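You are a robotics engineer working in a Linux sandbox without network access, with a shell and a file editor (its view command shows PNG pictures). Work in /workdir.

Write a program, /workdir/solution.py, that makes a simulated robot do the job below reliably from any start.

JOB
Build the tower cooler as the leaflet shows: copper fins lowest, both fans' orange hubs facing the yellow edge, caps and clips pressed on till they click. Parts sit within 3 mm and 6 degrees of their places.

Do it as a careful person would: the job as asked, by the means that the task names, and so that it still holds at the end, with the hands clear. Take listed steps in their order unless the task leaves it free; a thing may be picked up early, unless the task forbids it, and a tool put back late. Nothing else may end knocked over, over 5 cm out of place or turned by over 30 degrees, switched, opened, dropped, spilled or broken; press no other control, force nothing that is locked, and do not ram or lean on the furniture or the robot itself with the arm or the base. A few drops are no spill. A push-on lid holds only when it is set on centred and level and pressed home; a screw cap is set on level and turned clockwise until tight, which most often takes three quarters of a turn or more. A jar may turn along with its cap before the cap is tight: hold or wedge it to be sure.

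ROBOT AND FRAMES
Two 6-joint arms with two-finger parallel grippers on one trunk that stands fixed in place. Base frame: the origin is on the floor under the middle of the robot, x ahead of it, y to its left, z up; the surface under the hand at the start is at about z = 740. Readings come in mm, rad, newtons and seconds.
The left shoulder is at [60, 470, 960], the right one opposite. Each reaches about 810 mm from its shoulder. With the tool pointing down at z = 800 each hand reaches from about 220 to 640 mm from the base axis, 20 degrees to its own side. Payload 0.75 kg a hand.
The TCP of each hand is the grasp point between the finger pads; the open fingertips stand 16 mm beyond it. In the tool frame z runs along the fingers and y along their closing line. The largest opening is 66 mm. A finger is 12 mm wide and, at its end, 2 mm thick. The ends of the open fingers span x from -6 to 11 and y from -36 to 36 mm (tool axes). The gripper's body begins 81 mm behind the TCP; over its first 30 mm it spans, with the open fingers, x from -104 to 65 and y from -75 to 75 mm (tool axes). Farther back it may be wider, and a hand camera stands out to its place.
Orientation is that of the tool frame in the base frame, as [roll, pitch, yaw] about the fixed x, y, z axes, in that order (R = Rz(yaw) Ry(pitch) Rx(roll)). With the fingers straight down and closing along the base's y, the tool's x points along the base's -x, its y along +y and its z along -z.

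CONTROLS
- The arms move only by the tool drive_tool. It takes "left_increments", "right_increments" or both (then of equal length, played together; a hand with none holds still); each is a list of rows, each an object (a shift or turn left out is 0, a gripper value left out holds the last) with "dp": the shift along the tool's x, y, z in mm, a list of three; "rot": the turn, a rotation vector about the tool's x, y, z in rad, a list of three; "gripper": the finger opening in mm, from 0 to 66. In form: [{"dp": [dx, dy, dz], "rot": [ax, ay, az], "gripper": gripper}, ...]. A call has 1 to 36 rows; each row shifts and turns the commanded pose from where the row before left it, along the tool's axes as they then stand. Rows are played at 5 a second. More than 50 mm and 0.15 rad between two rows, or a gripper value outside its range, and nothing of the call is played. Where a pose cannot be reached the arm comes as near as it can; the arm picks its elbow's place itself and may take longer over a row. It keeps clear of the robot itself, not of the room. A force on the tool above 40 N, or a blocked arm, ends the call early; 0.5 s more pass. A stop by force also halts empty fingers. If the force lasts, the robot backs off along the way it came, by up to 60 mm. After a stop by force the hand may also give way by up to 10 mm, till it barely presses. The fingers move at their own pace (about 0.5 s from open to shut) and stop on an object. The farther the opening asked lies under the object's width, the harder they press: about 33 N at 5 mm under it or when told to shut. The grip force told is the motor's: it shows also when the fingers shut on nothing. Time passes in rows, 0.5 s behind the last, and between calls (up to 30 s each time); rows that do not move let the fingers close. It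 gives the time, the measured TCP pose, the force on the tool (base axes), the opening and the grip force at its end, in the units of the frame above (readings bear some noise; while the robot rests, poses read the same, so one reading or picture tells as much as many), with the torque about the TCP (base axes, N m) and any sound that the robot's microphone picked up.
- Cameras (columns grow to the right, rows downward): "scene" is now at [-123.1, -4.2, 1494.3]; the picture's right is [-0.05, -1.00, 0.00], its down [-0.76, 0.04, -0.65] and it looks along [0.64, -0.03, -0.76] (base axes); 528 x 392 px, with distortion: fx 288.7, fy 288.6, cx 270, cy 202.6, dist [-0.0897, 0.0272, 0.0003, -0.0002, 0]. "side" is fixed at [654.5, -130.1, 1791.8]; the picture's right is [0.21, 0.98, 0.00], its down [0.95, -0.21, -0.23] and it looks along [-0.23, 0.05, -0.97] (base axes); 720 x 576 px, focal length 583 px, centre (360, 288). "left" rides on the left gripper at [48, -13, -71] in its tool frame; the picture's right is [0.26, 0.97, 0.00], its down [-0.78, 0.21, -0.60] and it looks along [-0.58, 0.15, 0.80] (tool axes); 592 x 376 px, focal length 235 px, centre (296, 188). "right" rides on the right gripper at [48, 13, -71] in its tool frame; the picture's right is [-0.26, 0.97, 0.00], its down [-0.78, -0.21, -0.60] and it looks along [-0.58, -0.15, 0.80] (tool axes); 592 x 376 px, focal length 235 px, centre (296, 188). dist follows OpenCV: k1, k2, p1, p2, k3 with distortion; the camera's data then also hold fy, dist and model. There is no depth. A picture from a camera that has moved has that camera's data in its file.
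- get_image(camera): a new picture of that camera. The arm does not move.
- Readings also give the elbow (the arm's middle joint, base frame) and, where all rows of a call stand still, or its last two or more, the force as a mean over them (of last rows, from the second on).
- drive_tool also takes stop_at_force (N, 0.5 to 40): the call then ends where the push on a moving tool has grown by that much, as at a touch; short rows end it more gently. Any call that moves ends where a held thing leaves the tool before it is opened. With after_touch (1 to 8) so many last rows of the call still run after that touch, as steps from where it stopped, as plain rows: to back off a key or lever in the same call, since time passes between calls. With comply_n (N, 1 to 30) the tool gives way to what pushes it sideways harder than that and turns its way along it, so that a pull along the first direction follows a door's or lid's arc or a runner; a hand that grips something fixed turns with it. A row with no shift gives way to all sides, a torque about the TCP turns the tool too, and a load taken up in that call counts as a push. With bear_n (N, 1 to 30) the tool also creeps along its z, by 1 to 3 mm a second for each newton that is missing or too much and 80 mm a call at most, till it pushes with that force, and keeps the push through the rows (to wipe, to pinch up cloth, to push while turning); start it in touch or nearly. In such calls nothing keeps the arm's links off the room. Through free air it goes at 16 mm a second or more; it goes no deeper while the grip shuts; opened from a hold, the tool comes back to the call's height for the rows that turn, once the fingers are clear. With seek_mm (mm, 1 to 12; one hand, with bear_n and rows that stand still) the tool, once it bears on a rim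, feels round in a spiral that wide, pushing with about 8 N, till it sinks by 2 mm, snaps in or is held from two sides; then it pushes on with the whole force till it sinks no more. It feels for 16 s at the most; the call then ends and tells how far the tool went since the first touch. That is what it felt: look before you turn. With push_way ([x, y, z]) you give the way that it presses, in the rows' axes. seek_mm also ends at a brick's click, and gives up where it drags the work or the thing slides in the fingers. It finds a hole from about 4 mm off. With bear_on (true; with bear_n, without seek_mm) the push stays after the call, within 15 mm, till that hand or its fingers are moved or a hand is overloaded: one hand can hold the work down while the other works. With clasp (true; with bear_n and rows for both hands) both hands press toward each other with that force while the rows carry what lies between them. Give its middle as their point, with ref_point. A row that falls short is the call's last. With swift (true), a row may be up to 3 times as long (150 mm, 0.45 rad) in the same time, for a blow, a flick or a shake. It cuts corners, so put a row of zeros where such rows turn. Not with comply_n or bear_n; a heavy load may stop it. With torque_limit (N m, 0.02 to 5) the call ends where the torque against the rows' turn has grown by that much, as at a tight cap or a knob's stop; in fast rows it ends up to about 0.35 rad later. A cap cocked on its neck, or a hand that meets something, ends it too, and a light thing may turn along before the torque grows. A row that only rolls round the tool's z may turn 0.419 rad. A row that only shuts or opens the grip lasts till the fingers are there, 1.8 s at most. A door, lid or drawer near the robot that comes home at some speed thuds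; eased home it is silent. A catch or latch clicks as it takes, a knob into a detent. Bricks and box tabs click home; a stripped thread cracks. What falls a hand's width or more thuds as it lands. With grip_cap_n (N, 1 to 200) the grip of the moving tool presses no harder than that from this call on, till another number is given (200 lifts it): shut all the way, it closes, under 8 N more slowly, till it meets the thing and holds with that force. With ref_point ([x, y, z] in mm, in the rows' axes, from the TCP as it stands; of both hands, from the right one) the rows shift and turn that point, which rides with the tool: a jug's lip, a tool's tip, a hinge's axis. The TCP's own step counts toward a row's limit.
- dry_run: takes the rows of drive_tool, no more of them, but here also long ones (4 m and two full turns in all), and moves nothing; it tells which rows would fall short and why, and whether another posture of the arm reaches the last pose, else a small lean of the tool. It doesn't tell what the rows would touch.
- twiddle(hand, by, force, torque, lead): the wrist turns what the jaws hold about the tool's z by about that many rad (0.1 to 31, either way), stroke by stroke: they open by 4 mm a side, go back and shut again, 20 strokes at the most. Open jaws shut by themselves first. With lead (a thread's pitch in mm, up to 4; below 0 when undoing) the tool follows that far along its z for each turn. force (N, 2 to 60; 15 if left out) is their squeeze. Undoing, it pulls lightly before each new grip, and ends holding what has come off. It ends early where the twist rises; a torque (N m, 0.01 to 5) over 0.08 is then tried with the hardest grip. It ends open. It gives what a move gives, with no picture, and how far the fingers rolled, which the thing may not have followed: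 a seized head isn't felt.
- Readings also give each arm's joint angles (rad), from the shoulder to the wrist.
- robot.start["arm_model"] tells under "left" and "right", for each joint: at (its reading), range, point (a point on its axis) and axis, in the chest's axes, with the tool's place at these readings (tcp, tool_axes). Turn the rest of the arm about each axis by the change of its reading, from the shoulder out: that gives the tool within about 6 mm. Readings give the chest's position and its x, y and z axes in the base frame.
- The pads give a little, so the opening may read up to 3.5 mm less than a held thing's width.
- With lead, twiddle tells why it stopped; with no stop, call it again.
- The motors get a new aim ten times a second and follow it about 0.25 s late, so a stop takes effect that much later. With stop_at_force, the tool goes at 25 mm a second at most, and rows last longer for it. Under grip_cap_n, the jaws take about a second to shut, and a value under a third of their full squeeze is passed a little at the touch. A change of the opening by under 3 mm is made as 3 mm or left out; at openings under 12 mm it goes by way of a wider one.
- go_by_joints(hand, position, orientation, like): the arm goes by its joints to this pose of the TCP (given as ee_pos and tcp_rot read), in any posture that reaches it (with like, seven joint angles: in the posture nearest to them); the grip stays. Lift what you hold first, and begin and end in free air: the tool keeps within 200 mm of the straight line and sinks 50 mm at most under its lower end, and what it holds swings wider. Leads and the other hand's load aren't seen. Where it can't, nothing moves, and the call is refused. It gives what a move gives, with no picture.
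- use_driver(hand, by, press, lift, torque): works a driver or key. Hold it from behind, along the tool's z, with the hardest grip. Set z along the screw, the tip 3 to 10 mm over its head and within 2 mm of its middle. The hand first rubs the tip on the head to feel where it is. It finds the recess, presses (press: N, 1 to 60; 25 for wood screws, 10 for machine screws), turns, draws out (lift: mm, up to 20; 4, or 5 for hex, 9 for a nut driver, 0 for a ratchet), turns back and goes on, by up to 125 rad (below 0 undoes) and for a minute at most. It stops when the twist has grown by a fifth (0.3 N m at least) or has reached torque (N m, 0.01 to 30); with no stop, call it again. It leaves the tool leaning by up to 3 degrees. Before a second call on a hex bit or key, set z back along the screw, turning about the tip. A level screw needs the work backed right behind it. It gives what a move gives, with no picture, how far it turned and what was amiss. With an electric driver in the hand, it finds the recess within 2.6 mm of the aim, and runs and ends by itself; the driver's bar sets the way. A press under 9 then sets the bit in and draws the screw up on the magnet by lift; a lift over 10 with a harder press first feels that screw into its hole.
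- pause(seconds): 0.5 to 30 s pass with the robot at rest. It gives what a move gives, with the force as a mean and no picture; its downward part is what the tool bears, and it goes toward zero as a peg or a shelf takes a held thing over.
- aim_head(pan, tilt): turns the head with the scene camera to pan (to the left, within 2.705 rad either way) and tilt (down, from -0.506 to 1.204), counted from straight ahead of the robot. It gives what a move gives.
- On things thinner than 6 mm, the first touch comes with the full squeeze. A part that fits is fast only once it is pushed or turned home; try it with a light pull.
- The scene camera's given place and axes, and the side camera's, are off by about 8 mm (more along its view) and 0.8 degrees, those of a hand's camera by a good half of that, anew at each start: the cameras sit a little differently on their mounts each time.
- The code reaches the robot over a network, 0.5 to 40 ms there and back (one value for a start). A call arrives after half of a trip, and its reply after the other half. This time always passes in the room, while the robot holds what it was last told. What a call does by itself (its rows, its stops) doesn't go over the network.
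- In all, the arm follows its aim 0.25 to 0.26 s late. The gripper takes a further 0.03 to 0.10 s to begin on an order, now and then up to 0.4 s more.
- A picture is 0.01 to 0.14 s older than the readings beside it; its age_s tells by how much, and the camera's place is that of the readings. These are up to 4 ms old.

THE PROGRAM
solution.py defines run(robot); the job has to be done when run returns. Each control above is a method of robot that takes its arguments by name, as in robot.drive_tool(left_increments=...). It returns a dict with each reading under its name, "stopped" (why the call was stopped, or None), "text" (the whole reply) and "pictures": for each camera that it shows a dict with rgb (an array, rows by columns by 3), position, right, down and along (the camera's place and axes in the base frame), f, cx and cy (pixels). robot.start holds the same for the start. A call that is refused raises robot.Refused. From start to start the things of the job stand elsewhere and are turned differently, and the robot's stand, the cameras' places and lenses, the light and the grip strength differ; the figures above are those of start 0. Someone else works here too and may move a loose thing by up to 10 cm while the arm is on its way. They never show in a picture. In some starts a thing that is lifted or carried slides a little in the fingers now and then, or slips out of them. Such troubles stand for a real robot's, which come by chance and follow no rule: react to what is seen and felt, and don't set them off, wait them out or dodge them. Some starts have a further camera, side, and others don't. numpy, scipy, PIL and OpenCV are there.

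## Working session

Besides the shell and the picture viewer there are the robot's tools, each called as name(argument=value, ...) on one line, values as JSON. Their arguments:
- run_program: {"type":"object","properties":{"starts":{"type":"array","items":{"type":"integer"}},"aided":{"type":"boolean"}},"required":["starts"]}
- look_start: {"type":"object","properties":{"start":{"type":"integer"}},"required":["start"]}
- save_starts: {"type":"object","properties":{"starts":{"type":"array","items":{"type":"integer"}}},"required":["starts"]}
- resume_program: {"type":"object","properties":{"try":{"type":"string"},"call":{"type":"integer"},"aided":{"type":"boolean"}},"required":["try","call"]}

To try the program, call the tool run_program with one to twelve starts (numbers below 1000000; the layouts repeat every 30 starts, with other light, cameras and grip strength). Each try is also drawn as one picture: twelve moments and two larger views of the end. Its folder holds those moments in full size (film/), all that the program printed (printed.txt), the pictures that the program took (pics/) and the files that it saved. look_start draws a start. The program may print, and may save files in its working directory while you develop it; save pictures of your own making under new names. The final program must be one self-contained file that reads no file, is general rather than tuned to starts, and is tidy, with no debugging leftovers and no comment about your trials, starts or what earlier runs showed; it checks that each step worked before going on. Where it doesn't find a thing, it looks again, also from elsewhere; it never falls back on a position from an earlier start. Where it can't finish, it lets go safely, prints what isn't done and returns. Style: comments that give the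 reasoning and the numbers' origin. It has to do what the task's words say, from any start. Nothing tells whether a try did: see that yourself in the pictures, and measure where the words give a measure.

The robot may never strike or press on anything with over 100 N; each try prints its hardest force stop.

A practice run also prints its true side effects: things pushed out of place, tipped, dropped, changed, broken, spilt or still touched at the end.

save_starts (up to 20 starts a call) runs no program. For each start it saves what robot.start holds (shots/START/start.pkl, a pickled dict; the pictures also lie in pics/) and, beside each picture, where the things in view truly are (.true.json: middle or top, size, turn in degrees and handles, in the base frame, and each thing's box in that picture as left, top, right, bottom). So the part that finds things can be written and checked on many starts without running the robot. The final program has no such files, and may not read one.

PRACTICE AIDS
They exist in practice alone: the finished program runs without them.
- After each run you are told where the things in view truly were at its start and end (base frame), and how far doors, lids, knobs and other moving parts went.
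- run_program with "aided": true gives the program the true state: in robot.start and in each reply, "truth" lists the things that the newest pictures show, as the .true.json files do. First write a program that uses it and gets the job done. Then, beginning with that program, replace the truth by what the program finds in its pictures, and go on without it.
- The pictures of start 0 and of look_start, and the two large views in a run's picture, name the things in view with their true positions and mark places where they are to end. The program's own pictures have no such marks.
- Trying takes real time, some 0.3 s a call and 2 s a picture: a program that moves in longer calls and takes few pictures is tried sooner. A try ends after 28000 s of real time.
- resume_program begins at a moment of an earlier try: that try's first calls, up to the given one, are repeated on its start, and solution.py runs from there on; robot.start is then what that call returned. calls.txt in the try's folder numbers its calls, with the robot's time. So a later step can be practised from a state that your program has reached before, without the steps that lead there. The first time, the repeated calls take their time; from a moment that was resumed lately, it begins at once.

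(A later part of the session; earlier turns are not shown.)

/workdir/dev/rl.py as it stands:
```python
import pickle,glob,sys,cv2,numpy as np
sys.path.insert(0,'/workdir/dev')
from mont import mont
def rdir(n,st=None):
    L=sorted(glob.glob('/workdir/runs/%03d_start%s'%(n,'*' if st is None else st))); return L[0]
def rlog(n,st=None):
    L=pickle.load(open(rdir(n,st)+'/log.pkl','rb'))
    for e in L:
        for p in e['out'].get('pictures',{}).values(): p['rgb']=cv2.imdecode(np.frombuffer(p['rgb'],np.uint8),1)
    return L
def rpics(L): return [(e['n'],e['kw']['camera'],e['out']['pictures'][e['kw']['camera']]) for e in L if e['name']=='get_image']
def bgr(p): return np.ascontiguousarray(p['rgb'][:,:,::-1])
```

```bash
cd /workdir && cat src/j_skills.py src/k_site.py
```

```text
# ======================================================================================
# Handling: taking a part, setting it down, and getting it into a hand that can put it on.
# ======================================================================================
class Handler(Planner):
    def regard_load(self, arm):
        """Measure how the part sits in the fingers.  They centre it along their closing line,
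        but it may have slid between them or swung about that line."""
        kind, picture, tool = arm.load.kind, self.look(arm), arm.pose
        R, lever = arm.grasp[:3, :3], arm.grasp[:3, 3] - TIP
        at_tips = np.block([[R, np.cross(np.eye(3), lever) @ R], [np.zeros((3, 3)), R]])
        spread = (3, 0.3, 0.6, 0.012, 0.03, 0.02) if kind == "cap" else (3, 0.5, 1.5, 0.012, 0.04, 0.02)
        prior = at_tips.T @ np.diag(np.array(spread) ** -2.0) @ at_tips
        fit = picture.fit(SHAPES[kind], tool @ arm.grasp, prior, (7, 4, 2.5, 1.5))
        print("   load", kind, round(fit.share, 2), round(fit.seen), offset(arm.grasp, inv(tool) @ fit.pose) * (1, 1, 1, 57, 57, 57))
        if fit.share < 0.62:
            for x, z, swing in lattice((-6, 0, 6), (0, 4), (-24, -12, 0, 12, 24)):
                start = tool @ shift(*TIP + (x, 0, z)) @ turn(y=swing * DEG) @ shift(*-TIP) @ arm.grasp
                other = picture.fit(SHAPES[kind], start, prior, (7, 4, 2.5, 1.5))
                if other.share > fit.share + 0.03 and other.seen > 0.6 * fit.seen:
                    fit = other
            print("   LOAD", kind, round(fit.share, 2), round(fit.seen), offset(arm.grasp, inv(tool) @ fit.pose) * (1, 1, 1, 57, 57, 57))
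        if fit.share < 0.42:
            raise Trouble("the %s sits oddly in the fingers" % kind)
        arm.grasp, arm.picture = inv(tool) @ fit.pose, picture
        return picture

    def reach_for(self, arm, part, grip, above=20):
        """Look, come nearer and look again, go down and shut the fingers.  Returns the part's pose in the tool frame."""
        planned, place = part.pose, middle(part)
        self.other(arm).park()
        arm.travel(arm.drawn_in(shift(z=above - 20) @ part.pose @ grip.tool @ shift(15, 0, -70)), grip=grip.opening)
        if not self.measure(self.look(arm), part, 14, (-8, 0, 8)):
            raise self.lose(part)
        if part.kind == "cap":      # from this far, its place is sure but not how it lies
            part.pose = shift(*middle(part) - place) @ planned
        arm.move(arm.drawn_in(shift(z=above) @ part.pose @ grip.tool))
        if not self.measure(self.look(arm), part, 5):
            raise self.lose(part)
        if part.kind == "cap" and part.pose[:3, 2] @ planned[:3, 2] < 0.97:
            raise Trouble("the cap lies otherwise than it seemed")
        T = part.pose @ grip.tool
        part.failed.append(grip.tool)
        for height in (above - 8, 4):
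            arm.move(arm.drawn_in(shift(z=height) @ T), pace=10)
        arm.move(T, pace=10, free=False)
        if (arm.pose - T)[2, 3] > 1.5:
            arm.move(shift(z=-1) @ T, pace=10, free=False)
        if (arm.pose - T)[2, 3] > 3.5:
            raise Trouble("the fingers met something beside the %s" % part.kind)
        miss = offset(T, arm.pose)
        arm.set_grip(0)
        print("   pick", part.kind, arm.side, "pitch %.0f skew %.0f" % (grip.pitch / DEG, grip.skew / DEG), "miss", miss[:3], "width", arm.opening, grip.hold.width, arm.reply[arm.side + "_grasp_force"])
        # The pads give, so the opening reads up to 3.5 mm less than the width.
        if not max(grip.hold.width - 4, 0.8) < arm.opening < grip.hold.width + 2:
            if part.kind == "cap" and arm.opening < 1:      # it stands lower than it seemed
                part.pose = shift(z=TABLE + 6 - middle(part)[2]) @ part.pose
            arm.set_grip(grip.opening)
            raise Trouble("the fingers missed the %s" % part.kind)
        part.failed.pop()
        return shift(-miss[0], 0, -miss[2]) @ grip.held

    def pick(self, arm, part, grip):
        arm.grasp = self.reach_for(arm, part, grip)
        arm.load, arm.hold = part, grip.hold
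        self.take_away(part)
        arm.move(arm.drawn_in(shift(z=25) @ arm.pose), pace=8)
        self.regard_load(arm)

    def let_go(self, arm, spare):
        arm.load = None
        arm.set_grip(min(WIDEST, arm.hold.width + spare))

    def put(self, arm, goal):
        """Set the load down on the mat and see that it lies there."""
        part = arm.load
        self.other(arm).park()
        arm.travel(shift(z=22) @ goal @ inv(arm.grasp))
        self.regard_load(arm)
        T = goal @ inv(arm.grasp)
        arm.move(shift(z=6) @ T, pace=10)
        arm.move(shift(z=-2) @ T, pace=5, free=False)
        miss = (arm.pose @ arm.grasp - goal)[:3, 3]
        print("   put miss", miss)
        if miss[2] > 4:
            self.mat &= ~footprint(part.kind, goal, 12)
            raise Trouble("something lies where the %s was to go" % part.kind)
        part.pose, part.height, part.flat, part.failed = shift(*miss[:2]) @ goal, TABLE, part.kind not in ("cap", "clip"), []
        if part.kind == "cap":
            part.pose = cap_at((*middle(part)[:2], TABLE + 6), tilt_of(goal), heading(goal, 1) - np.pi / 2)
        self.loose.append(part)
        self.let_go(arm, 12)
        arm.move(shift(z=22) @ T, pace=12)
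        if not self.measure(self.look(arm), part, 8, (-6, 0, 6)):
            raise self.lose(part)

    def clear(self, way, reserved=NOWHERE, depth=0):
        """Set aside one of the things that hinder this way; whether there was any."""
        hindrances = self.lying_on(way.part) + way.blockers
        if hindrances:
            self.set_aside(hindrances[0], reserved | footprint(way.part.kind, way.part.pose, 30), depth + 1)
        return bool(hindrances)

    def move_part(self, part, find_goals, pitches=ANY_PITCH, reserved=NOWHERE, depth=0):
        """Take a part to the best of the places that find_goals() lists; whether there was a way."""
        for _ in range(5 if depth < 4 else 0):
            way = self.plan(part, find_goals(), 25, pitches)
            if way is None:
                break
            if not self.clear(way, reserved, depth):
                self.pick(way.arm, part, way.grip)
                self.put(way.arm, way.goal)
                return True
        return False

    def set_aside(self, part, reserved, depth=0):
        """Move a part to a free place outside the reserved cells."""
        rest = on_mat(part.kind, tilt_of(part.pose))
        if not any(self.move_part(part, lambda: self.handy_spots(part, rest, reserved, arm), ANY_PITCH, reserved, depth) for arm in self.arms[::-1]):
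            raise Trouble("no way to set the %s aside" % part.kind)

    def relay(self, part, finals):
        """Set a part down where one of these (cost, arm, grip) can take it."""
        finals = sorted((final for final in finals if final[0] < np.inf), key=lambda final: final[0])[:12]
        if not finals or not self.move_part(part, lambda: self.relay_spots(part, finals)):
            raise Trouble("no way to bring the %s within reach" % part.kind)

    def turn_cap(self, cap):
        """Give a cap a quarter turn toward upright: take it with the hand leaning one way, and set it
        down with the hand leaning the other way.  It rocks the last 10 degrees by itself."""
        rest = shift(z=1) @ on_mat("cap", tilt_of(cap.pose) - 80)
        if not self.move_part(cap, lambda: self.handy_spots(cap, rest), STEEP):
            self.relay(cap, [(cost, self.arms[1], grip) for cost, grip in grips(cap, STEEP[:1], False)])

    def fetch(self, kind, goals, rise):
        """Take a part of this kind in a grip with which it can go to one of the goals: (arm, goal)."""
        for _ in range(10):
            parts = sorted((part for part in self.loose if part.kind == kind), key=lambda part: norm(part.pose[:3, 3] - self.core.pose[:3, 3]))
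            upright = [part for part in parts if tilt_of(part.pose) == 0]
            ways = [way for way in (self.plan(part, goals, rise, GENTLE, True) for part in upright) if way]
            if ways:
                way = min(ways, key=lambda way: way.cost + 80 * len(self.lying_on(way.part)))
                if not self.clear(way):
                    self.pick(way.arm, way.part, way.grip)
                    return way.arm, way.goal
            elif upright:
                self.relay(upright[0], [(cost + self.best_goal(arm, grip.held, grip.hold.width, goals, rise)[0], arm, grip)
                                        for cost, grip in grips(upright[0], GENTLE, True) if not grip.skew for arm in self.arms])
            elif kind == "cap":
                self.turn_cap(parts[0])
            else:
                taken = self.fetch_lying_clip(parts, goals, rise)
                if taken:
                    return taken
        raise Trouble("no way to take the %s" % kind)

    # ---- turning a clip upright between the two hands
    def fetch_lying_clip(self, clips, goals, rise):
        """Returns (arm, goal), or None after a step that only prepares the way."""
        def last_leg(taker):
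            options = [(abs(pitch) + self.best_goal(taker, grip.held, OVER_BAR.width, goals, rise)[0], grip)
                       for pitch in GENTLE for grip in (Grip(OVER_BAR, flip, pitch * DEG) for flip in (0, np.pi))]
            return sorted((option for option in options if option[0] < np.inf), key=lambda option: option[0])[:3]

        onward = {giver: last_leg(self.other(giver)) for giver in self.arms}
        givers = [giver for giver in self.arms if onward[giver]]
        ways = [Way(cost + onward[giver][0][0] + 80 * len(self.lying_on(clip)), clip, giver, grip, None, blockers)
                for giver in givers for clip in clips for cost, grip, blockers in self.picks(giver, clip, GENTLE, True)]
        for way in sorted(ways, key=lambda way: way.cost)[:8]:
            _, pose, grip = self.meeting(way.arm, way.grip.held, onward[way.arm])
            if pose is not None:
                if self.clear(way):
                    return None
                self.pick(way.arm, way.part, way.grip)
                self.hand_over(way.arm, pose, grip)
                taker = self.other(way.arm)
                return taker, self.best_goal(taker, grip.held, OVER_BAR.width, goals, rise)[1]
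        return self.relay(clips[0], [(cost + onward[giver][0][0], giver, grip) for giver in givers
                                     for cost, grip in grips(clips[0], GENTLE[:1], True) if not grip.skew])

    def meeting(self, giver, held, options):
        """Where the other hand can take the clip over with one of these (cost, grip): (cost, the clip's pose, grip)."""
        taker, best = self.other(giver), (np.inf, None, None)
        giving = carry(inv(held), hand_points(22))
        for cost, grip in options:
            if cKDTree(giving).query(carry(grip.tool, hand_points(grip.opening)))[0].min() < 9:
                continue
            # The giver's fingers should not stand between the taker's camera and the socket.
            cost += 10 * (carry(grip.held @ inv(held), TIP)[0] > 0)
            for yaw, roll, _ in lattice(np.arange(0, 360, 20), (35, 45, 55), 0):
                axes = turn(z=yaw * DEG) @ turn(y=roll * DEG)
                # Each hand keeps to its own side.
                if (axes @ (inv(held) - grip.tool))[1, 2] * np.sign(giver.shoulder[1]) < -1.1:
                    for place in lattice((330, 380, 430), (-80, 0, 80), TABLE + 210):
                        pose = shift(*place) @ axes
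                        T, U = pose @ inv(held), pose @ grip.tool
                        if giver.reaches(T, 25) and taker.reaches(U, 25):
                            total = cost + posture_cost(giver, T) + posture_cost(taker, U) + abs(roll - 45) / 5 + abs(place[1]) / 40
                            best = min(best, (total, pose, grip), key=lambda item: item[0])
        return best

    def hand_over(self, giver, pose, grip):
        """One hand holds the clip out, turned by half a right angle, and the other takes it from
        the side that is to be its top."""
        taker, clip = self.other(giver), giver.load
        print("   meeting", giver.side, pose[:3, 3], heading(pose) / DEG, lean(pose) / DEG)
        giver.travel(pose @ inv(giver.grasp))
        self.regard_load(giver)
        pose = giver.pose @ giver.grasp
        taker.travel(pose @ grip.tool @ shift(z=-70), grip=grip.opening)
        for back in (35, 12):
            taker.move(pose @ grip.tool @ shift(z=-back), pace=15)
            fit = taker.look().fit(SHAPES["clip"], pose, (3, 3, 3, 0.03, 0.03, 0.03), (10, 6, 4, 2.5, 1.5), [(finger_shape(giver.opening), giver.pose)])
            print("   sees", round(fit.share, 2), round(fit.seen), offset(pose, fit.pose) * (1, 1, 1, 57, 57, 57))
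            if fit.share > 0.45:
                pose = fit.pose
        T = pose @ grip.tool
        for back in (7, 3, 0):
            taker.move(T @ shift(z=-back), pace=8)
        miss = offset(T, taker.pose)
        taker.set_grip(0)
        print("   took", miss * (1, 1, 1, 57, 57, 57), taker.opening)
        if not -4 < taker.opening - grip.hold.width < 2:
            taker.set_grip(grip.opening)
            raise Trouble("the handover missed")
        taker.load, taker.hold, taker.grasp = clip, grip.hold, shift(-miss[0], 0, -miss[2]) @ grip.held
        self.let_go(giver, 12)
        giver.move(giver.pose @ shift(z=-60), pace=15)
        giver.park()
        self.regard_load(taker)
# ======================================================================================
# The building site.  The core weighs more than a hand can lift and often stands beyond an
# upright hand's reach, so it is slid.  That takes about 22 N, which these soft arms can give
# only straight toward or away from their shoulders: the way is a zigzag of such legs.
# ======================================================================================
CORE_WEIGHT, FRICTION = 30.0, 0.85      # N, and on the mat; both from pulls with and without a lift
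RELAY = 25          # the cost of setting a part down on the way, in degrees of pitch
LEG = 12            # and that of one leg of sliding


def site_cost(arms, place, yaw):
    """What building at this place costs in pitched grips and in passing parts between the hands."""
    def pitches(arm):
        way = place[:2] - arm.shoulder[:2]
        along, across = np.abs(turn(z=-yaw)[:2, :2] @ unit(way)) + 1e-3
        excess = norm(way) - (REACH - 28)
        needed = np.maximum([excess / along, (excess + 35 * across) / along, excess + 21, (excess + 34 * along) / across], 0) / 3.4
        return np.where(needed > max(GENTLE) - 4, 150, needed * (1, 1, 2, 2))      # plates, fans, caps, clips

    left, right = map(pitches, arms)
    # The packs lie on the left and the rest on the right, but a clip changes hands to be turned upright.
    return (6 * min(left[0], right[0] + RELAY) + np.minimum(right, left + RELAY)[:3] @ (2, 2, 4)
            + 2 * min(left[3], right[3] + RELAY) + max(320 - place[0], 0))


def easiest_lift(way, T):
    """Whatever part of a pull runs along the pads hangs on their friction, and so does a lift; but
    a lift lessens the pull.  Returns the best lift and the friction that is needed then."""
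    drag = FRICTION ** 2 * (1 - (way @ T[:3, 1]) ** 2)
    return max(8.0, CORE_WEIGHT * drag / (1 + drag)), CORE_WEIGHT * np.sqrt(drag / (1 + drag))


class Hauler(Handler):
    def route(self):
        """The best legs (arm, place) for the core."""
        core, movable = self.core, [p for p in self.loose if p.kind not in ("copper", "aluminium")]
        outline = carry(turn(z=heading(core.pose)), ground_points("core", np.eye(4)))
        room = self.room(but=movable + [core])
        marks = sum(footprint(p.kind, p.pose, 24 if p.kind == "fan" else 16) * (1 << k) for k, p in enumerate(movable)) + np.zeros(GRID, int)
        least = min(9, room[cells(core.pose[:3, 3] + outline)].min())

        @functools.lru_cache(None)
        def node(x, y):
            under = cells(np.array([x, y, 0]) + outline)
            return room[under].min() >= least, np.bitwise_or.reduce(marks[under]), site_cost(self.arms, np.array([x, y]), heading(core.pose))

        def key(place):
            return tuple((np.rint(place[:2] / 6) * 6).tolist())

        start = core.pose[:3, 3]
        front, cheapest, best = [(0, start, 0, [])], {}, (node(*key(start))[2] - 10, [])
        for _ in range(7):
            following = []
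            for spent, place, touched, legs in front:
                for arm in self.arms:
                    way = (place - arm.shoulder) * (1, 1, 0)
                    if norm(way) > 725 or (legs and legs[-1][0] is arm):
                        continue
                    for distances in (np.arange(-10, -260, -10), np.arange(10, min(90, 690 - norm(way)), 10)):
                        swept = touched
                        for distance in distances:
                            there = place + unit(way) * distance
                            free, mark, cost = node(*key(there))
                            swept |= int(mark)
                            if not free:
                                break
                            total = spent + LEG + abs(distance) / 20 + RELAY * (swept.bit_count() - touched.bit_count())
                            if total < cheapest.get((key(there), arm), np.inf) and total < best[0]:
                                cheapest[key(there), arm] = total
                                following.append((total, there, swept, legs + [(arm, there)]))
                                best = min(best, (total + cost, legs + [(arm, there)]), key=lambda item: item[0])
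            front = [item for item in following if item[0] == cheapest[key(item[1]), item[3][-1][0]]]
        print("route %.0f -> %.0f" % (node(*key(start))[2], best[0]), [(a.side[0], p[:2].round()) for a, p in best[1]])
        return best[1]

    def swept(self, legs):
        """The grid cells that the core passes on these legs."""
        swept, places = NOWHERE, [self.core.pose[:3, 3]] + [place for _, place in legs]
        for a, b in zip(places, places[1:]):
            for place in np.linspace(a, b, int(norm(b - a) / 10) + 2):
                swept = swept | footprint("core", shift(*place - places[0]) @ self.core.pose, 12)
        return swept

    def haul(self, arm, grip, place):
        """Slide the core to a place on the line through the arm's shoulder."""
        core = self.core
        self.reach_for(arm, core, grip, above=ROD_TOP - 15)
        self.mat |= footprint("core", core.pose, 12)
        T, lead = arm.pose, arm.aim - arm.q
        way = unit((core.pose[:3, 3] - arm.shoulder) * (1, 1, 0))
        distance = (place - core.pose[:3, 3]) @ way
        lift = easiest_lift(way, T)[0]
        force = 0.85 * FRICTION * (CORE_WEIGHT - lift) * np.sign(distance) * way + lift * UP
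        try:
            arm.drive([arm.q + lead + arm.strain(arm.q, lift * UP)] * 2)
            asked = 0.0
            for _ in range(int(abs(distance) / 50) + 3):
                gone = (arm.pose - T)[:3, 3] @ way
                if abs(distance - gone) < 3 or abs(asked - gone) > 35 or arm.opening < 0.6 * grip.hold.width:
                    break
                marks = np.linspace(asked, asked + np.clip(distance - gone, -50, 50), 9)[1:]
                arm.drive([q + lead + arm.strain(q, force) for q in (arm.joints_for(shift(*way * mark) @ T) for mark in marks)])
                asked = marks[-1]
        except Trouble as trouble:
            print(trouble)      # it got some of the way, and the next look tells how far
        arm.drive([arm.q + lead] * 2)       # slacken first, or the hand would spring off
        slid = (arm.pose - T)[:3, 3] * (1, 1, 0)
        print("   hauled", round(distance), slid.round(), "lift %.0f" % lift, "width", arm.opening)
        arm.set_grip(grip.opening)
        arm.move(arm.pose @ shift(z=-25), arm.drawn_in(shift(z=ROD_TOP - 25) @ arm.pose @ shift(z=-25)), pace=15)
        # If it slipped in the fingers, it has come only part of the way.
        core.pose, picture = shift(*slid) @ core.pose, self.look(arm)
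        if not self.measure(picture, core, 15, (-12, -6, 0, 6, 12), least=0.65):
            core.pose = shift(*-slid / 2) @ core.pose
            if not self.measure(picture, core, 15 + norm(slid) / 2, range(-30, 31, 6), least=0.6):
                raise self.lose(core)

    def site_core(self):
        """Clear the way and slide the core, leg by leg, until no further leg would pay."""
        legs = []
        for _ in range(40):
            legs = legs or self.route()
            if not legs:
                break
            (arm, place), swept = legs[0], self.swept(legs)
            blockers = [p for p in self.loose if p.kind not in ("copper", "aluminium") and (footprint(p.kind, p.pose) & swept).any()]
            slide = place - self.core.pose[:3, 3]
            options = []
            for cost, grip, near in self.picks(arm, self.core, limit=40):
                T = self.core.pose @ grip.tool
                passed = [self.in_the_way(shift(*slide * share) @ T, grip.opening, self.core, 6) for share in (0.3, 0.6, 1)]
                # A pull that misses the middle of the core turns it.
                askew = abs(np.cross(unit(slide), self.core.pose[:3, :3] @ grip.hold.frame[:3, 3])[2])
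                if can_work(arm, shift(*slide) @ T, 25) and None not in passed:
                    near = set(near).union(*passed) - set(blockers)
                    options.append((cost + askew + 0.06 * easiest_lift(unit(slide), T)[1] ** 2 + 80 * len(near), grip, list(near)))
            if not options:
                print("no grip on the core")
                break
            _, grip, near = min(options, key=lambda option: option[0])
            if blockers + near:
                self.set_aside((blockers + near)[0], swept)
            else:
                self.haul(arm, grip, place)
                legs = legs[1:] if norm((self.core.pose[:3, 3] - place)[:2]) < 12 else []
        self.sited = True
```

```bash
cd /workdir && cat src/l_fitting.py src/m_job.py src/z_run.py exp/logger.py exp/full.py
```

```text
# ======================================================================================
# Fitting a part to the tower.  The rods' pointed tips catch a hole from 1.5 mm off, and the
# pockets' sloping rims a fan from 2 mm off.  The arm gives by about 1 mm for each newton,
# so aiming some millimetres past a rim is a gentle way to feel whether the load got by it.
# ======================================================================================
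NUDGES = [(0, 0), (0, 0), (1.3, 0), (-1.3, 0), (0, 1.3), (0, -1.3)]     # a fresh look first, then a little aside


class Fitter(Hauler):
    def vantage(self, arm, T, point):
        """The pose near T from which the camera, looking past the load, best fixes this point of the tower."""
        picture, best = copy.copy(arm.picture), (np.inf, T)
        lever = np.c_[np.eye(3), np.cross(np.eye(3), point)][:2]
        for aside in lattice((0, 25), (-75, -50, -25, 0, 25, 50, 75), (0, 30)):
            pose = shift(*aside[0] * unit(T[:3, 0] * (1, 1, 0)) + aside[1] * T[:3, 1] + aside[2] * UP) @ T
            if not arm.reaches(pose, 3):
                continue
            picture.camera = pose @ arm.mount
            e = picture.edges_of(self.tower, self.core.pose, [(SHAPES[arm.load.kind], pose @ arm.grasp)])
            if len(e) > 40:
                J = picture.linearise(e, self.core.pose)[2]
                variance = inv(J.T @ (J * e[:, 13:]) / 9 + np.diag(np.array([10, 10, 1.5, 0.004, 0.004, 0.1]) ** -2.0))
                doubt = np.trace(lever @ variance @ lever.T) + (0.004 * norm(aside)) ** 2
                if doubt < best[0]:
                    best = doubt, pose
        print("   vantage %.2f" % np.sqrt(best[0]), offset(T, best[1])[:3])
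        return best[1]

    def seated(self, arm, seat):
        """The hand's pose with its load on this seat."""
        return self.core.pose @ seat @ inv(arm.grasp)

    def height_over(self, arm, T):
        return (arm.pose @ arm.grasp - T @ arm.grasp)[2, 3]

    def take_aim(self, arm, seat, entry):
        """Look at the load and the tower from over the place where they first meet, `entry` above the seat."""
        self.other(arm).park()
        arm.travel(self.vantage(arm, shift(z=entry + 18) @ self.seated(arm, seat), seat[:3, 3] + entry * UP))
        picture = self.regard_load(arm)
        if not self.measure(picture, self.core, 10, (-4, 0, 4), [(SHAPES[arm.load.kind], arm.pose @ arm.grasp)], least=0.45):
            raise self.lose(self.core)

    def hover(self, arm, T, entry):
        """Come down to just over `entry`.  Ever smaller steps keep the joints' friction on one side,
        so that each step can correct the last."""
        for height in (16, 11, 8, 6, 4.5, 3, 2):
            arm.move(shift(z=entry + height) @ T, pace=15)
            miss = (arm.pose @ arm.grasp - T @ arm.grasp)[:3, 3]
            if height <= 6 and norm(miss[:2]) < 0.5:
                break
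        print("   hover h", height, "miss", miss - entry * UP)

    def sinks(self, arm, T, height, slack):
        """Lower the load to this height over pose T; whether it gets within `slack` of it."""
        arm.move(shift(z=height) @ T, pace=5 if self.height_over(arm, T) - height < 25 else 10, free=False)
        print("   sinks to %.1f: %.1f" % (height, self.height_over(arm, T)), (offset(T, arm.pose) * (1, 1, 0, 57, 57, 57))[[0, 1, 3, 4, 5]], arm.clicked)
        return self.height_over(arm, T) < height + slack

    def thread(self, arm, seat):
        """Slide a plate down the six rods."""
        entry = ROD_TOP - seat[2, 3]
        for nudge in NUDGES:
            self.take_aim(arm, seat, entry)
            T = self.seated(arm, seat @ shift(*nudge))
            self.hover(arm, T, entry)
            if self.sinks(arm, T, entry - 9, 4.5) and (self.sinks(arm, T, -3, 6.5) or self.sinks(arm, T, -10, 13.5)):
                return
            arm.move(shift(z=entry + 18) @ T, pace=10)
        raise Trouble("the %s does not go onto the rods" % arm.load.kind)

    def slot(self, arm, seat):
        """Lower a fan past the stack into its pocket.  The stack guides it from the inner side, so
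        it is the outer rim that it tends to land on."""
        outward, entry = np.sign(seat[1, 3]), STACK_TOP - seat[2, 3]
        for _ in range(3):
            self.take_aim(arm, seat, entry)
            T = self.seated(arm, shift(y=3 * outward) @ seat)
            self.hover(arm, T, entry)
            if self.sinks(arm, T, entry - 10, 5):
                arm.move(shift(z=POCKET_DEPTH + 25) @ T, pace=12, free=False)
                for along, inward in ((0, 0.7), (0, 2.2), (0, -0.8), (2.5, 1), (-2.5, 1)):
                    T = self.seated(arm, shift(along, -inward * outward) @ seat)
                    for height in (12, 6, 3):
                        arm.move(shift(z=POCKET_DEPTH + height) @ T, pace=12, free=False)
                    if self.sinks(arm, T, POCKET_DEPTH - 8, 4.5) and self.sinks(arm, T, -3, 6.5):
                        return
            arm.move(shift(z=entry + 18) @ T, pace=12)
        raise Trouble("the fan does not go into its pocket")

    def push(self, arm, T, forces):
        """Push down from the present height over pose T with each force in turn, until there is a click."""
        T = shift(z=(arm.pose - T)[2, 3]) @ T
        q = arm.joints_for(T)
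        for force in forces:
            if arm.clicked:
                break
            lead = arm.strain(q, -force * UP)
            arm.drive([q - sag(q) + lead + np.clip(lead / 0.01, -1, 1) * PLAY] * 2)
            print("   push", force, (arm.pose - T)[:3, 3], arm.reply[arm.side + "_force"], arm.opening, arm.clicked)
            if abs(arm.reply[arm.side + "_force"][2]) > 33:     # the robot stops itself at 40 N
                break
        arm.drive([arm.q - sag(arm.q)] * 2)

    def snap_on(self, arm, seat):
        """Put a cap or a clip on its rod, and push as hard as the pads' friction allows."""
        entry = ROD_TOP - seat[2, 3]
        first = entry + 5 * (arm.load.kind == "clip")       # its legs meet the fans before that
        arm.clicked = False
        for nudge in NUDGES:
            self.take_aim(arm, seat, first)
            T = self.seated(arm, seat) @ shift(*nudge)
            self.hover(arm, T, first)
            if self.sinks(arm, T, entry - 6, 4) or arm.clicked:
                self.push(arm, T, (4, 8, 11, 14))
                if arm.clicked or self.height_over(arm, T) < 4:
                    return
            arm.move(shift(z=first + 18) @ T, pace=10)
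        raise Trouble("the %s does not go onto its rod" % arm.load.kind)

    def press_home(self, arm, kind, seat):
        """Press on the top with the shut fingertips until it clicks."""
        pose, T = self.core.pose @ seat, self.seated(arm, seat)
        T = shift(*np.r_[pose[:2, 3], corners_of(kind, pose)[:, 2].max()] - carry(T, TIP)) @ T
        for _ in range(2):
            arm.move(shift(z=22) @ T, grip=0)
            self.hover(arm, T, 3)
            arm.move(shift(z=-1) @ T, pace=4, free=False)
            self.push(arm, T, (10, 15, 20, 25, 29, 33))
            if arm.clicked:
                break
        arm.move(shift(z=22) @ T)

    def over_seat(self, arm, kind, seat):
        """Look for a part on its seat or above it; its pose, or None."""
        shape, entry, pose = SHAPES[kind], ROD_TOP - seat[2, 3], self.core.pose @ seat
        arm.travel(arm.drawn_in(shift(z=entry + 20) @ self.seated(arm, seat)), floor=TABLE + ROD_TOP + 18)
        picture = self.look(arm)
        self.measure(picture, self.core, 6, (0,), [(shape, pose)])
        fits = [picture.fit(shape, shift(z=rise) @ self.core.pose @ seat, (1.5, 1.5, 2.5, 0.03, 0.03, 0.02), screens=[(self.tower, self.core.pose)])
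                for rise in np.arange(0, entry + 4, 5)]
        fit = max(fits, key=lambda fit: fit.share + 0.1 * (fit is fits[0]))
        print("   over_seat", kind, round(fit.share, 2), round(fit.seen), fits.index(fit), offset(self.core.pose @ seat, fit.pose) * (1, 1, 1, 57, 57, 57))
        return fit.pose if fit.share > 0.55 else None


# ======================================================================================
# The job.  These are the leaflet's steps, each with its seat on the core.
# ======================================================================================
STEPS = ([("cradle", shift(z=BLOCK_TOP))]
         + [(kind, shift(z=BLOCK_TOP + CRADLE_DECK + LAYER * k)) for k, kind in enumerate(["copper"] * 2 + ["aluminium"] * 4 + ["cover"])]
         + [("cap", shift(x, y, SOCKET_SEAT)) for x, y in PIPES]
         + [("fan", shift(0, y, BLOCK_TOP + POCKET_FLOOR)) for y in (-POCKET_Y, POCKET_Y)]
         + [("clip", shift(x, y, SOCKET_SEAT)) for x, y in POSTS])


class Builder(Fitter):
    def fit_part(self, kind, seat):
        """Fetch a part, put it on, and check it.  Only then does it count as part of the tower."""
        turns = {"fan": (0,), "cap": range(0, 360, 15)}.get(kind, (0, 180))     # those that make no difference
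        arm, goal = self.fetch(kind, [(0, self.core.pose @ seat @ turn(z=a * DEG)) for a in turns], ROD_TOP - seat[2, 3] + 22)
        part, seat, felt = arm.load, inv(self.core.pose) @ goal, True
        try:
            {"cap": self.snap_on, "clip": self.snap_on, "fan": self.slot}.get(kind, self.thread)(arm, seat)
        except Trouble:
            if arm.holds_on() or norm((arm.pose @ arm.grasp - self.core.pose @ seat)[:2, 3]) > 40:
                raise
            felt = False        # it slipped out over the tower, and may have fallen into place
        part.pose = self.core.pose @ seat
        self.lost.append(part)
        self.let_go(arm, 8)
        pose = self.over_seat(arm, kind, seat)
        if pose is None:
            if self.find_again(part, everywhere=not felt):
                return self.lost.remove(part)
            if not felt:
                raise Failure("a %s has been dropped and cannot be found" % kind)
        elif norm((pose - self.core.pose @ seat)[:3, 3]) > (7 if felt else 4.5):
            part.pose, part.flat = pose, False
            self.loose.append(part)
            return self.lost.remove(part)
        self.lost.remove(part)
        self.add_to_tower(kind, seat)
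        if kind in ("cap", "clip") and not arm.clicked:
            self.press_home(arm, kind, seat)
            if not arm.clicked:
                print("A %s is on its rod but was not heard to click." % kind)

    def withdraw(self):
        """After trouble: note what has slipped away, and draw empty hands back."""
        for arm in self.arms:
            part, arm.load = arm.load, None
            if part is not None:
                arm.set_grip(0)
                if arm.holds_on():
                    arm.load = part
                    continue
                part.pose = arm.pose @ arm.grasp
                self.lost.append(part)
            elif arm.grip == 0 and arm.opening > 1:
                arm.set_grip(min(WIDEST, arm.opening + 10))
            beside_other = norm((arm.pose - self.other(arm).pose)[:3, 3]) < 150
            if beside_other or arm.lowest(arm.pose) < CRUISE - 10:
                arm.move(arm.drawn_in(arm.pose @ shift(z=-60 if beside_other else -25)), pace=15)

    def unload(self):
        """Set down what is still in hand, as nearly upright as the grip allows."""
        for arm in self.arms:
            for tilt in (0, 10, 90, 100, 180):
                if arm.load is not None:
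                    spots = self.handy_spots(arm.load, on_mat(arm.load.kind, tilt), arm=arm)
                    _, goal = self.best_goal(arm, arm.grasp, arm.hold.width, spots, 25)
                    if goal is not None:
                        self.put(arm, goal)
            if arm.load is not None:
                raise Failure("there is no room to set the %s down" % arm.load.kind)

    def recover(self):
        """Get back to a state in which the hands are empty and all parts' places are known."""
        self.withdraw()
        for part in sorted(self.lost, key=lambda part: part is not self.core):
            if part is not self.core:
                self.unload()
            if not self.find_again(part):
                raise Failure("a %s cannot be found" % part.kind)
            self.lost.remove(part)
            self.sited &= part is not self.core
        self.unload()

    def build(self):
        self.survey()
        for number, (kind, seat) in enumerate(STEPS):
            self.do_step(number, kind, seat)

    def do_step(self, number, kind, seat):
        for attempt in range(12):
            try:
                if attempt or self.lost:
                    self.recover()
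                if not self.sited:
                    self.site_core()
                if len(self.built) == number:
                    self.fit_part(kind, seat)
                if len(self.built) > number:
                    return
            except Trouble as trouble:
                print("Once more, as %s." % trouble)
        raise Failure("the %s could not be put on" % kind)

    def stand_back(self):
        self.withdraw()
        self.unload()
        for arm in self.arms:
            arm.park()


def run(robot):
    builder = Builder(robot)
    for action in (builder.build, builder.stand_back):
        try:
            action()
        except (Failure, Trouble, robot.Refused) as failure:
            print("Stopped, as %s." % failure)
    left = [kind for kind, _ in STEPS[len(builder.built):]]
    print("Not put on: %s." % ", ".join(left) if left else "The cooler is built.")

# ---------------- dev logger
import pickle, time, traceback
np.set_printoptions(precision=2, suppress=True, linewidth=200)
import builtins
_dbg = open('debug.txt', 'w'); _R = []
def print(*a):
    builtins.print('%4d' % (_R[0].n if _R else 0), *a, file=_dbg, flush=True)
    if not str(a[0]).startswith(('  ', 'route')): builtins.print(_R[0].n if _R else 0, str(' '.join(map(str, a)))[-400:] if 'Traceback' in str(a[0]) else ' '.join(map(str, a))[:90])
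class Logged:
    def __init__(s, r): s.r = r; s.start = r.start; s.Refused = r.Refused; s.log = []; s.truth = r.start.get('truth'); s.n = 0; _R.append(s)
    def __getattr__(s, name):
        f = getattr(s.r, name)
        def call(**kw):
            out = f(**kw); s.n += 1
            e = dict(name=name, kw=kw, out={k: v for k, v in out.items() if k != 'pictures'}, n=s.n)
            if out.get('truth'): s.truth = out['truth']
            for l in out['text'].split('\n'):
                if l.startswith('heard'): print('   ' + l)
            e['out']['pictures'] = {c: {**p, 'rgb': cv2.imencode('.png', np.asarray(p['rgb']))[1].tobytes()} for c, p in (out.get('pictures') or {}).items() if name == 'get_image'}
            s.log.append(e); return out
        return call
    def save(s): pickle.dump(s.log, open('log.pkl', 'wb'))
NAME={'cooler core':'core','fan cradle':'cradle','copper fin pack':'copper','aluminium fin pack':'aluminium','top cover':'cover','cooler fan':'fan','pipe cap':'cap','fan clip':'clip'}
def save_state(b, n):
    pickle.dump(dict(arms=[{k: getattr(a, k) for k in ('side','shoulder','errors','q','aim','grip','opening','told_mount','mount')} for a in b.arms], sited=b.sited,
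                     parts=[(p.kind, p.pose) for p in b.standing()], extra=[(p.height, p.flat) for p in b.standing()], lost=[(p.kind, p.pose) for p in b.lost], mat=b.mat, built=b.built), open('state_%d.pkl' % n, 'wb'))
def load_state(r, run, start, n):
    import glob
    d = pickle.load(open(glob.glob('/workdir/runs/%03d_start%d/state_%d.pkl' % (run, start, n))[0], 'rb'))
    real = Arm.__init__
    def fake(s, robot, side):
        s.grip = 0; s.__dict__.update(next(a for a in d['arms'] if a['side'] == side)); s.robot = robot; s.load = s.grasp = s.hold = s.picture = None; s.clicked = False
    Arm.__init__ = fake; b = Builder(r); Arm.__init__ = real
    parts = [Stay(k, T) for k, T in d['parts']]; b.core = next(p for p in parts if p.kind == 'core'); b.loose = [p for p in parts if p.kind != 'core']; b.mat = d['mat']
    for p, (h, f) in zip(parts, d.get('extra', ())): p.height, p.flat = h, f
    b.sited = d.get('sited', True); b.lost = [Stay(k, T) for k, T in d.get('lost', ())]
    for k, T in d['built']: b.add_to_tower(k, T)
    if r is not None: r.n = n
    return b
def tru(r, kind): return [(t['centre'], t['yaw'], t['tilt'], t['foot_top_z']) for t in r.truth if NAME.get(t['name']) == kind]
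def job(r, b, upto=16, survey=True):
    t = time.process_time()
    try:
        if survey: b.survey(); print('  survey', len(b.loose), [p.kind for p in b.lost])
        for k, (kind, seat) in list(enumerate(STEPS))[len(b.built):upto]:
            print('  STEP', k, kind); save_state(b, r.n); b.do_step(k, kind, seat)
    except Failure as e: print('FAIL', e)
    except Exception: print(traceback.format_exc())
    save_state(b, r.n)
    try:
        b.withdraw(); b.unload(); a = b.nearest_arm(b.core.pose[:3, 3])
        for yaw in (0.9, -0.9): b.view(a, b.core.pose[:3, 3] + 70 * UP, 170, yaw)
        b.stand_back(); r.get_image(camera='scene')
    except Exception: print(traceback.format_exc())
    print('built %d cpu %.0f' % (len(b.built), time.process_time() - t)); r.save()
def run(robot):
    r = Logged(robot); job(r, Builder(r))
```

```bash
cd /workdir && sed -n 1,200p runs/023_start29/debug.txt | cut -c1-190 | grep -v "survey" | head -120; cat dev/cl.py
```

```text
  63   STEP 0 cradle
  63 route 461 -> 46 [('l', array([390.,   8.])), ('r', array([361., -33.])), ('l', array([341.,   1.]))]
  66    measure core 0.89 696 [-0.57 -0.42 -0.16  0.07  0.2  -0.15] [1.   0.93 0.92]
  68    measure core 0.89 606 [-0.07  0.24  0.12 -0.02  0.06  0.02] [0.92 0.79 0.75]
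  72 Once more, as the fingers met something beside the core.
  73 route 461 -> 46 [('l', array([390.,   9.])), ('r', array([361., -32.])), ('l', array([341.,   2.]))]
  75    measure core 0.89 746 [ 0.09  0.09  0.36  0.02 -0.   -0.  ] [1.   0.93 0.83]
  77    measure core 0.87 677 [ 0.29  0.06 -0.41 -0.05 -0.04  0.05] [1.   0.86 0.83]
  81 Once more, as the fingers met something beside the core.
  82 route 461 -> 46 [('l', array([390.,   9.])), ('r', array([361., -33.])), ('l', array([341.,   2.]))]
  83 Once more, as left arm stopped: stopped in row 9 (left hand): the arm was blocked; the commanded pose is now the measured one.
  84 route 461 -> 46 [('l', array([390.,   9.])), ('r', array([361., -33.])), ('l', array([341.,   2.]))]
  85 Once more, as left arm stopped: stopped in row 5 (left hand): the arm was blocked; the commanded pose is now the measured one.
  86 route 461 -> 46 [('l', array([390.,   9.])), ('r', array([361., -33.])), ('l', array([341.,   2.]))]
  87 Once more, as left arm stopped: stopped in row 5 (left hand): the arm was blocked; the commanded pose is now the measured one.
  88 route 461 -> 46 [('l', array([390.,   9.])), ('r', array([361., -33.])), ('l', array([341.,   2.]))]
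  89 Once more, as left arm stopped: stopped in row 5 (left hand): the arm was blocked; the commanded pose is now the measured one.
  90 route 461 -> 46 [('l', array([390.,   9.])), ('r', array([361., -33.])), ('l', array([341.,   2.]))]
  91 Once more, as left arm stopped: stopped in row 1 (left hand): the held thing left the tool; the commanded pose is now the measured one.
  92 route 461 -> 46 [('l', array([390.,   9.])), ('r', array([361., -33.])), ('l', array([341.,   2.]))]
  94    measure core 0.16 715 [-12.22  -0.51   2.46   0.32  -0.1    1.17] [0.   0.   0.17]
  94 Once more, as the core is not where it was.
 108    examine core [387.87  67.79 749.09] 12 3 0.71
 108 route 171 -> 20 [('r', array([341.,  -9.]))]
 111    measure core 0.77 731 [ 0.65  0.54  3.44 -0.18 -0.15 -0.06] [1.   0.86 0.92]
 113    measure core 0.74 625 [ 0.23 -0.08 -0.07 -0.03 -0.04 -0.  ] [1.   0.79 0.58]
 118    pick core right pitch 0 skew 0 miss [-1.65 -0.52 -2.11] width 39.9 39 28.0
 122    hauled -88 [-48. -76.  -0.] lift 13 width 39.9
 125    measure core 0.41 683 [-16.16   1.15  -8.15   0.49  -1.25  -0.03] [0.83 0.79 0.58]
 125    measure core 0.41 681 [30.53  2.99  2.5   0.83 -2.09  0.03] [0.83 0.86 0.58]
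 125 Once more, as the core is not where it was.
 133    examine core [339.48  -9.55 738.5 ] 0 3 0.7
 133 route 4 -> -6 []
 135    measure cradle 0.82 294 [ 0.1  -0.72 -0.04  0.05  0.01  0.07] [0.69 0.86]
 137    measure cradle 0.87 229 [-0.09 -0.01  0.23  0.12  0.14 -0.02] [0.62 0.64]
 141    pick cradle right pitch 0 skew 0 miss [-1.05 -0.58  0.15] width 42.9 44.1 29.0
 143    load cradle 0.82 197 [-0.35 -0.06  0.2  -0.02  0.45  0.38]
 143    vantage 1.30 [  0. -75.   0.]
 145    load cradle 0.81 197 [-0.   -0.03 -0.01  0.09 -0.   -0.01]
 145    measure core 0.89 105 [ 0.12 -0.46  1.44 -0.32  0.09  0.  ] [0.17 0.79 0.33]
 152    hover h 2 miss [-0.44 -1.03  0.83]
 153    sinks to 75.0: 78.5 [-1.43 -0.59  0.23 -0.18 -0.05] False
 154    sinks to -3.0: 0.7 [-0.27 -0.45 -0.08  0.22 -0.13] False
 157    measure core 0.77 410 [ 0.29  0.96 -0.14  0.44 -0.16  0.07] [0.33 0.21 0.33]
 157    over_seat cradle 0.81 149 0 [ 0.76  0.57  0.22 -0.14 -0.96  0.05]
 157   STEP 1 copper
 160    measure copper 0.32 209 [-9.21 -2.71 -1.09  0.05 -0.    0.13] [0.17 0.78]
 160 Once more, as the copper is not where it was.
 167    examine copper [379.04 116.32 753.92] 5 3 1.02
 169    measure copper 0.94 208 [ 0.66 -0.67  0.43  0.04  0.01 -0.07] [1. 1.]
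 171    measure copper 0.94 208 [ 0.07 -0.06 -0.    0.02 -0.01  0.03] [1. 1.]
 175    pick copper left pitch 0 skew 0 miss [-0.43 -0.95  0.29] width 42.9 44.1 29.0
 177    load copper 0.9 187 [ 0.09 -0.04  0.08 -0.03  0.17 -0.21]
 177    vantage 0.79 [  0. -75.   0.]
 179    load copper 0.87 188 [-0.08 -0.02 -0.12 -0.07  0.21 -0.02]
 179    measure core 0.83 468 [-0.9  -1.05 -0.67 -0.21  0.36 -0.07] [0.5  0.29 0.5 ]
 185    hover h 3 miss [0.3  0.02 1.83]
 186    sinks to 59.0: 61.9 [ 0.66 -0.71 -0.05 -0.04  0.06] False
 187    sinks to -3.0: 0.9 [ 0.42 -0.44 -0.16 -0.07  0.14] False
 190    measure core 0.84 460 [-0.22  0.04  0.55  0.05 -0.01 -0.06] [1.   0.14 0.58]
 190    over_seat copper 0.97 85 0 [-0.3  -0.05  0.62 -0.34  0.46  0.05]
 190   STEP 2 copper
 192    measure aluminium 0.94 224 [  8.44   6.33   0.8   -0.02  -0.15 -10.08] [1. 1.]
 194    measure aluminium 0.96 209 [-0.42 -0.32 -0.37  0.03  0.05 -0.07] [1. 1.]
 198    pick aluminium left pitch 22 skew 0 miss [ 1.07 -0.77  0.91] width 42.9 44.1 29.5
 200    load aluminium 0.95 186 [ 0.06 -0.06  0.3  -0.3   0.22 -0.12]
 202    load aluminium 0.95 187 [ 0.15  0.02 -0.16 -0.02 -0.14 -0.13]
 204    put miss [-0.97 -1.18  0.28]
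 207    measure aluminium 0.96 209 [-0.67  0.42  0.27  0.01  0.    0.12] [1.   0.97]
 209    measure copper 0.93 209 [ 0.2  -1.42 -0.71 -6.84 -0.9  -0.01] [1. 1.]
 211    measure copper 0.94 207 [ 0.01 -0.01  0.04 -0.38 -0.    0.01] [1.   0.94]
 215 Once more, as the fingers met something beside the copper.
 218    measure copper 0.93 208 [-0.71  0.27  0.06 -0.64  0.47 -0.03] [1. 1.]
 220    measure copper 0.94 208 [ 0.78  0.3  -0.29  0.12  0.02  0.02] [1. 1.]
 224 Once more, as the fingers met something beside the copper.
 227    measure copper 0.93 209 [-0.48 -0.71  0.32  0.65 -0.55  0.05] [1. 1.]
 229    measure copper 0.95 208 [ 0.41 -0.31 -0.12 -0.06  0.04 -0.02] [1.   0.97]
 233    pick copper left pitch 0 skew 0 miss [ 0.52 -0.96  0.58] width 42.9 44.1 29.3
 235    load copper 0.95 189 [-0.23 -0.03 -0.17  0.16  0.09  0.15]
 235    vantage 0.79 [  0. -50.   0.]
 237    load copper 0.93 189 [-0.08 -0.05 -0.15 -0.03  0.03  0.03]
 237    measure core 0.79 305 [-0.28 -0.04 -0.75 -0.04  0.    0.14] [0.92 0.29 0.67]
 241    hover h 6 miss [-0.2  -0.01  6.22]
 242    sinks to 50.5: 47.8 [0.71 0.22 0.05 0.07 0.31] False
 243    sinks to -3.0: 1.0 [ 0.1   0.51 -0.06  0.11  0.21] False
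 246    measure core 0.85 445 [-0.13  0.25  0.83  0.09 -0.07 -0.02] [1.   0.29 0.83]
 246    over_seat copper 0.89 110 0 [ 0.23 -0.59  0.92 -0.27  0.12 -0.08]
 246   STEP 3 aluminium
 249    measure aluminium 0.86 208 [-1.09  0.98  1.54 -0.02  0.02 -0.12] [1. 1.]
 251    measure aluminium 0.96 207 [-0.21  0.13 -0.43  0.02  0.06 -0.04] [0.88 0.92]
 255    pick aluminium right pitch 0 skew 0 miss [0.38 1.05 0.07] width 42.9 44.1 28.8
 257    load aluminium 0.94 179 [ 0.51 -0.06  0.52 -0.16 -0.07 -0.23]
 257    vantage 0.89 [ 0. 75.  0.]
 259    load aluminium 0.89 179 [-0.06  0.02  0.01  0.25  0.04  0.11]
 259    measure core 0.73 279 [ 1.66  0.61  0.03 -0.06 -0.27 -0.05] [0.5  0.14 0.67]
 266    hover h 2 miss [ 0.54  0.07 -0.13]
 267    sinks to 42.1: 45.9 [-0.43 -0.1  -0.08 -0.09  0.02] False
 268    sinks to -3.0: 1.5 [-0.14  0.21 -0.1  -0.56 -0.01] False
 271    measure core 0.73 333 [-0.65 -0.24 -0.25 -0.05  0.25 -0.06] [0.17 0.14 0.42]
 271    over_seat aluminium 0.86 94 0 [ 0.12 -0.06  1.32 -0.18 -0.18 -0.01]
 271   STEP 4 aluminium
 274    measure aluminium 0.94 208 [ 0.49 -0.26  0.5  -0.01 -0.03  0.02] [1. 1.]
 276    measure aluminium 0.95 208 [ 0.03 -0.18 -0.14  0.01 -0.02 -0.01] [1.   0.97]
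 280    pick aluminium left pitch 0 skew 0 miss [ 0.25  0.07 -0.14] width 42.9 44.1 28.8
 282    load aluminium 0.95 189 [-0.04 -0.05  0.31  0.11  0.1   0.17]
 282    vantage 0.83 [  0. -50.   0.]
 284    load aluminium 0.9 189 [-0.05  0.02 -0.07  0.1  -0.02 -0.02]
 284    measure core 0.82 296 [-0.5  -0.74 -0.41  0.01  0.07 -0.  ] [0.   0.21 0.5 ]
 291    hover h 2 miss [-0.06  0.8   1.66]
 292    sinks to 33.6: 37.7 [ 0.92 -0.31 -0.15  0.15  0.14] False
 293    sinks to -3.0: 1.5 [ 0.26  0.4  -0.42 -0.15  0.07] False
 296    measure core 0.84 355 [-0.38  0.24  0.45  0.09 -0.02  0.07] [0.17 0.14 0.42]
 296    over_seat aluminium 0.89 106 0 [-0.23 -0.27  0.59 -0.15  0.5  -0.12]
 296   STEP 5 aluminium
 298    measure aluminium 0.93 208 [ 0.38 -0.94  0.58  0.1  -0.09  0.15] [1. 1.]
 300    measure aluminium 0.95 207 [-0.25  0.01 -0.25  0.    0.01 -0.02] [1.   0.97]
 304    pick aluminium left pitch 0 skew 0 miss [-1.3   0.82 -0.92] width 42.9 44.1 29.3
 306    load aluminium 0.92 189 [-0.3  -0.07  0.93 -0.09 -0.16 -0.11]
 306    vantage 0.85 [  0. -50.   0.]
 308    load aluminium 0.9 189 [-0.    0.02  0.08  0.1  -0.12 -0.05]
import sys; sys.path.insert(0,'/workdir/dev')
from rl import *
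n,st,a=int(sys.argv[1]),int(sys.argv[2]),int(sys.argv[3]); b=int(sys.argv[4]) if len(sys.argv)>4 else 10**6
L=rlog(n,st); ims=[]; lab=[]
if a<0: a+=L[-1]['n']
for e in L:
    if not a<=e['n']<=b: continue
    o=e['out']
    if e['name']=='get_image': ims.append(bgr(o['pictures'][e['kw']['camera']])); lab.append(e['n']); print(e['n'],'pic',e['kw']['camera']); continue
    for h in('left','right'):
        if h+'_increments' in e['kw']:
            R=e['kw'][h+'_increments']; snd=[l for l in o['text'].split('\n') if 'sound' in l.lower() or 'heard' in l.lower() or 'click' in l.lower()]
            print(e['n'],h[0],len(R),'d',np.sum([r.get('dp',[0,0,0]) for r in R],0).round(1),'pos',o[h+'_ee_pos'],'F',o[h+'_force'],'w',o[h+'_gripper_width'],o[h+'_grasp_force'],{k:v for k,v in e['kw'].items() if 'incr' not in k} or '',o['stopped'] or '',snd or '')
if ims: mont(ims[-9:],3,'/workdir/v/cl.png',labels=lab[-9:])
```

```bash
cd /workdir && python dev/cl.py 23 29 64 95 | cut -c1-220
```

```text
64 r 12 d [ 299.2 -139.4   -7. ] pos [276.6, -509.7, 963.3] F [2.9, -0.4, 0.0] w 0.0 22.4   
65 l 19 d [-541.4 -229.8  130.9] pos [422.7, 9.9, 917.3] F [-5.5, 4.6, -1.1] w 54.9 0.1   
66 pic left
67 l 6 d [-20.7  -0.2  49.2] pos [415.7, -22.9, 876.1] F [-4.0, 5.2, -1.0] w 54.9 0.1   
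68 pic left
69 l 1 d [ 2.9 -3.3 10.8] pos [415.0, -24.1, 869.7] F [-0.1, 1.9, 0.2] w 54.9 0.0   
70 l 12 d [25.7  0.3 81.6] pos [415.2, -24.8, 786.3] F [-0.7, 0.3, 5.1] w 54.9 0.1   
71 l 1 d [2.9 0.3 5.4] pos [415.8, -25.5, 786.4] F [-3.6, 3.7, 9.9] w 54.9 0.1   
72 l 1 d [-0.1 -0.3  0.9] pos [416.0, -25.7, 786.4] F [-4.2, 5.2, 10.5] w 54.9 0.0   
73 l 5 d [ -7.7   6.4 -45. ] pos [415.3, -20.7, 804.1] F [3.9, -5.0, -2.0] w 54.9 0.0   
74 l 7 d [  -5.6    5.2 -123. ] pos [425.5, 7.5, 923.3] F [0.5, -0.5, -1.3] w 54.9 0.0   
75 pic left
76 l 6 d [-18.2  -4.9  61.6] pos [419.9, -14.6, 884.8] F [0.9, -1.0, 1.2] w 54.9 0.1   
77 pic left
78 l 5 d [ 2.7 -4.8 17.9] pos [415.0, -13.7, 863.9] F [-3.3, 5.2, 0.0] w 54.9 0.0   
79 l 12 d [14.5  2.5 81. ] pos [417.3, -15.2, 782.1] F [-3.6, 5.7, 1.5] w 54.9 0.0   
80 l 1 d [-2.3  0.9 -2.8] pos [418.2, -16.1, 782.4] F [-1.9, 2.8, 1.6] w 54.9 0.1   
81 l 1 d [ 2.5 -1.8  7.5] pos [419.0, -17.2, 782.4] F [-3.5, 3.9, 6.5] w 54.9 0.2   
82 l 5 d [ -3.8   8.4 -43.1] pos [417.7, -16.3, 806.2] F [4.1, -6.5, -0.5] w 54.9 0.1   
83 l 11 d [  -0.6  -16.1 -134.9] pos [408.7, 16.4, 842.8] F [0.7, 1.2, -19.7] w 22.2 28.3  stopped in row 9 (left hand): the arm was blocked; the commanded pose is now the measured one 
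84 l 5 d [  0.9  -1.2 -33.3] pos [403.8, 21.6, 846.9] F [-0.3, 0.5, -21.3] w 22.2 28.8   
85 l 7 d [ -8.5  -1.5 -81.5] pos [396.6, 30.2, 842.5] F [-2.1, 2.9, -9.7] w 22.2 28.7  stopped in row 5 (left hand): the arm was blocked; the commanded pose is now the measured one 
86 l 5 d [  1.6  -5.5 -32.1] pos [393.4, 35.1, 847.0] F [4.6, -4.7, -19.5] w 22.2 28.4   
87 l 7 d [-10.9  10.2 -82.9] pos [390.3, 41.9, 844.7] F [1.1, -2.4, -12.7] w 22.5 29.1  stopped in row 5 (left hand): the arm was blocked; the commanded pose is now the measured one 
88 l 5 d [  1.6  -8.4 -30.8] pos [385.3, 49.4, 850.2] F [-1.6, 2.0, -21.5] w 21.9 28.1   
89 l 8 d [-13.2  21.  -79.6] pos [377.2, 48.0, 849.8] F [6.7, -11.8, 2.3] w 21.3 26.0  stopped in row 5 (left hand): the arm was blocked; the commanded pose is now the measured one 
90 l 5 d [  2.6 -12.5 -25.6] pos [369.6, 57.4, 855.2] F [0.8, -3.3, -12.2] w 20.1 22.3   
91 l 8 d [ -8.9  34.9 -82.9] pos [373.5, 62.3, 873.1] F [-0.3, 1.3, -0.4] w 15.0 0.0  stopped in row 1 (left hand): the held thing left the tool; the commanded pose is now the measured one 
92 l 5 d [  2.3 -12.9 -27.6] pos [373.5, 66.3, 894.7] F [2.3, -2.3, -2.0] w 15.0 0.1   
93 l 7 d [-13.5  53.1 -49.9] pos [409.8, 17.7, 931.8] F [0.0, -0.5, -2.3] w 15.0 0.0   
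94 pic left
95 l 23 d [589.1  -7.5 -68.7] pos [275.8, 519.5, 963.0] F [2.1, 1.0, 0.5] w 15.0 0.1   
```

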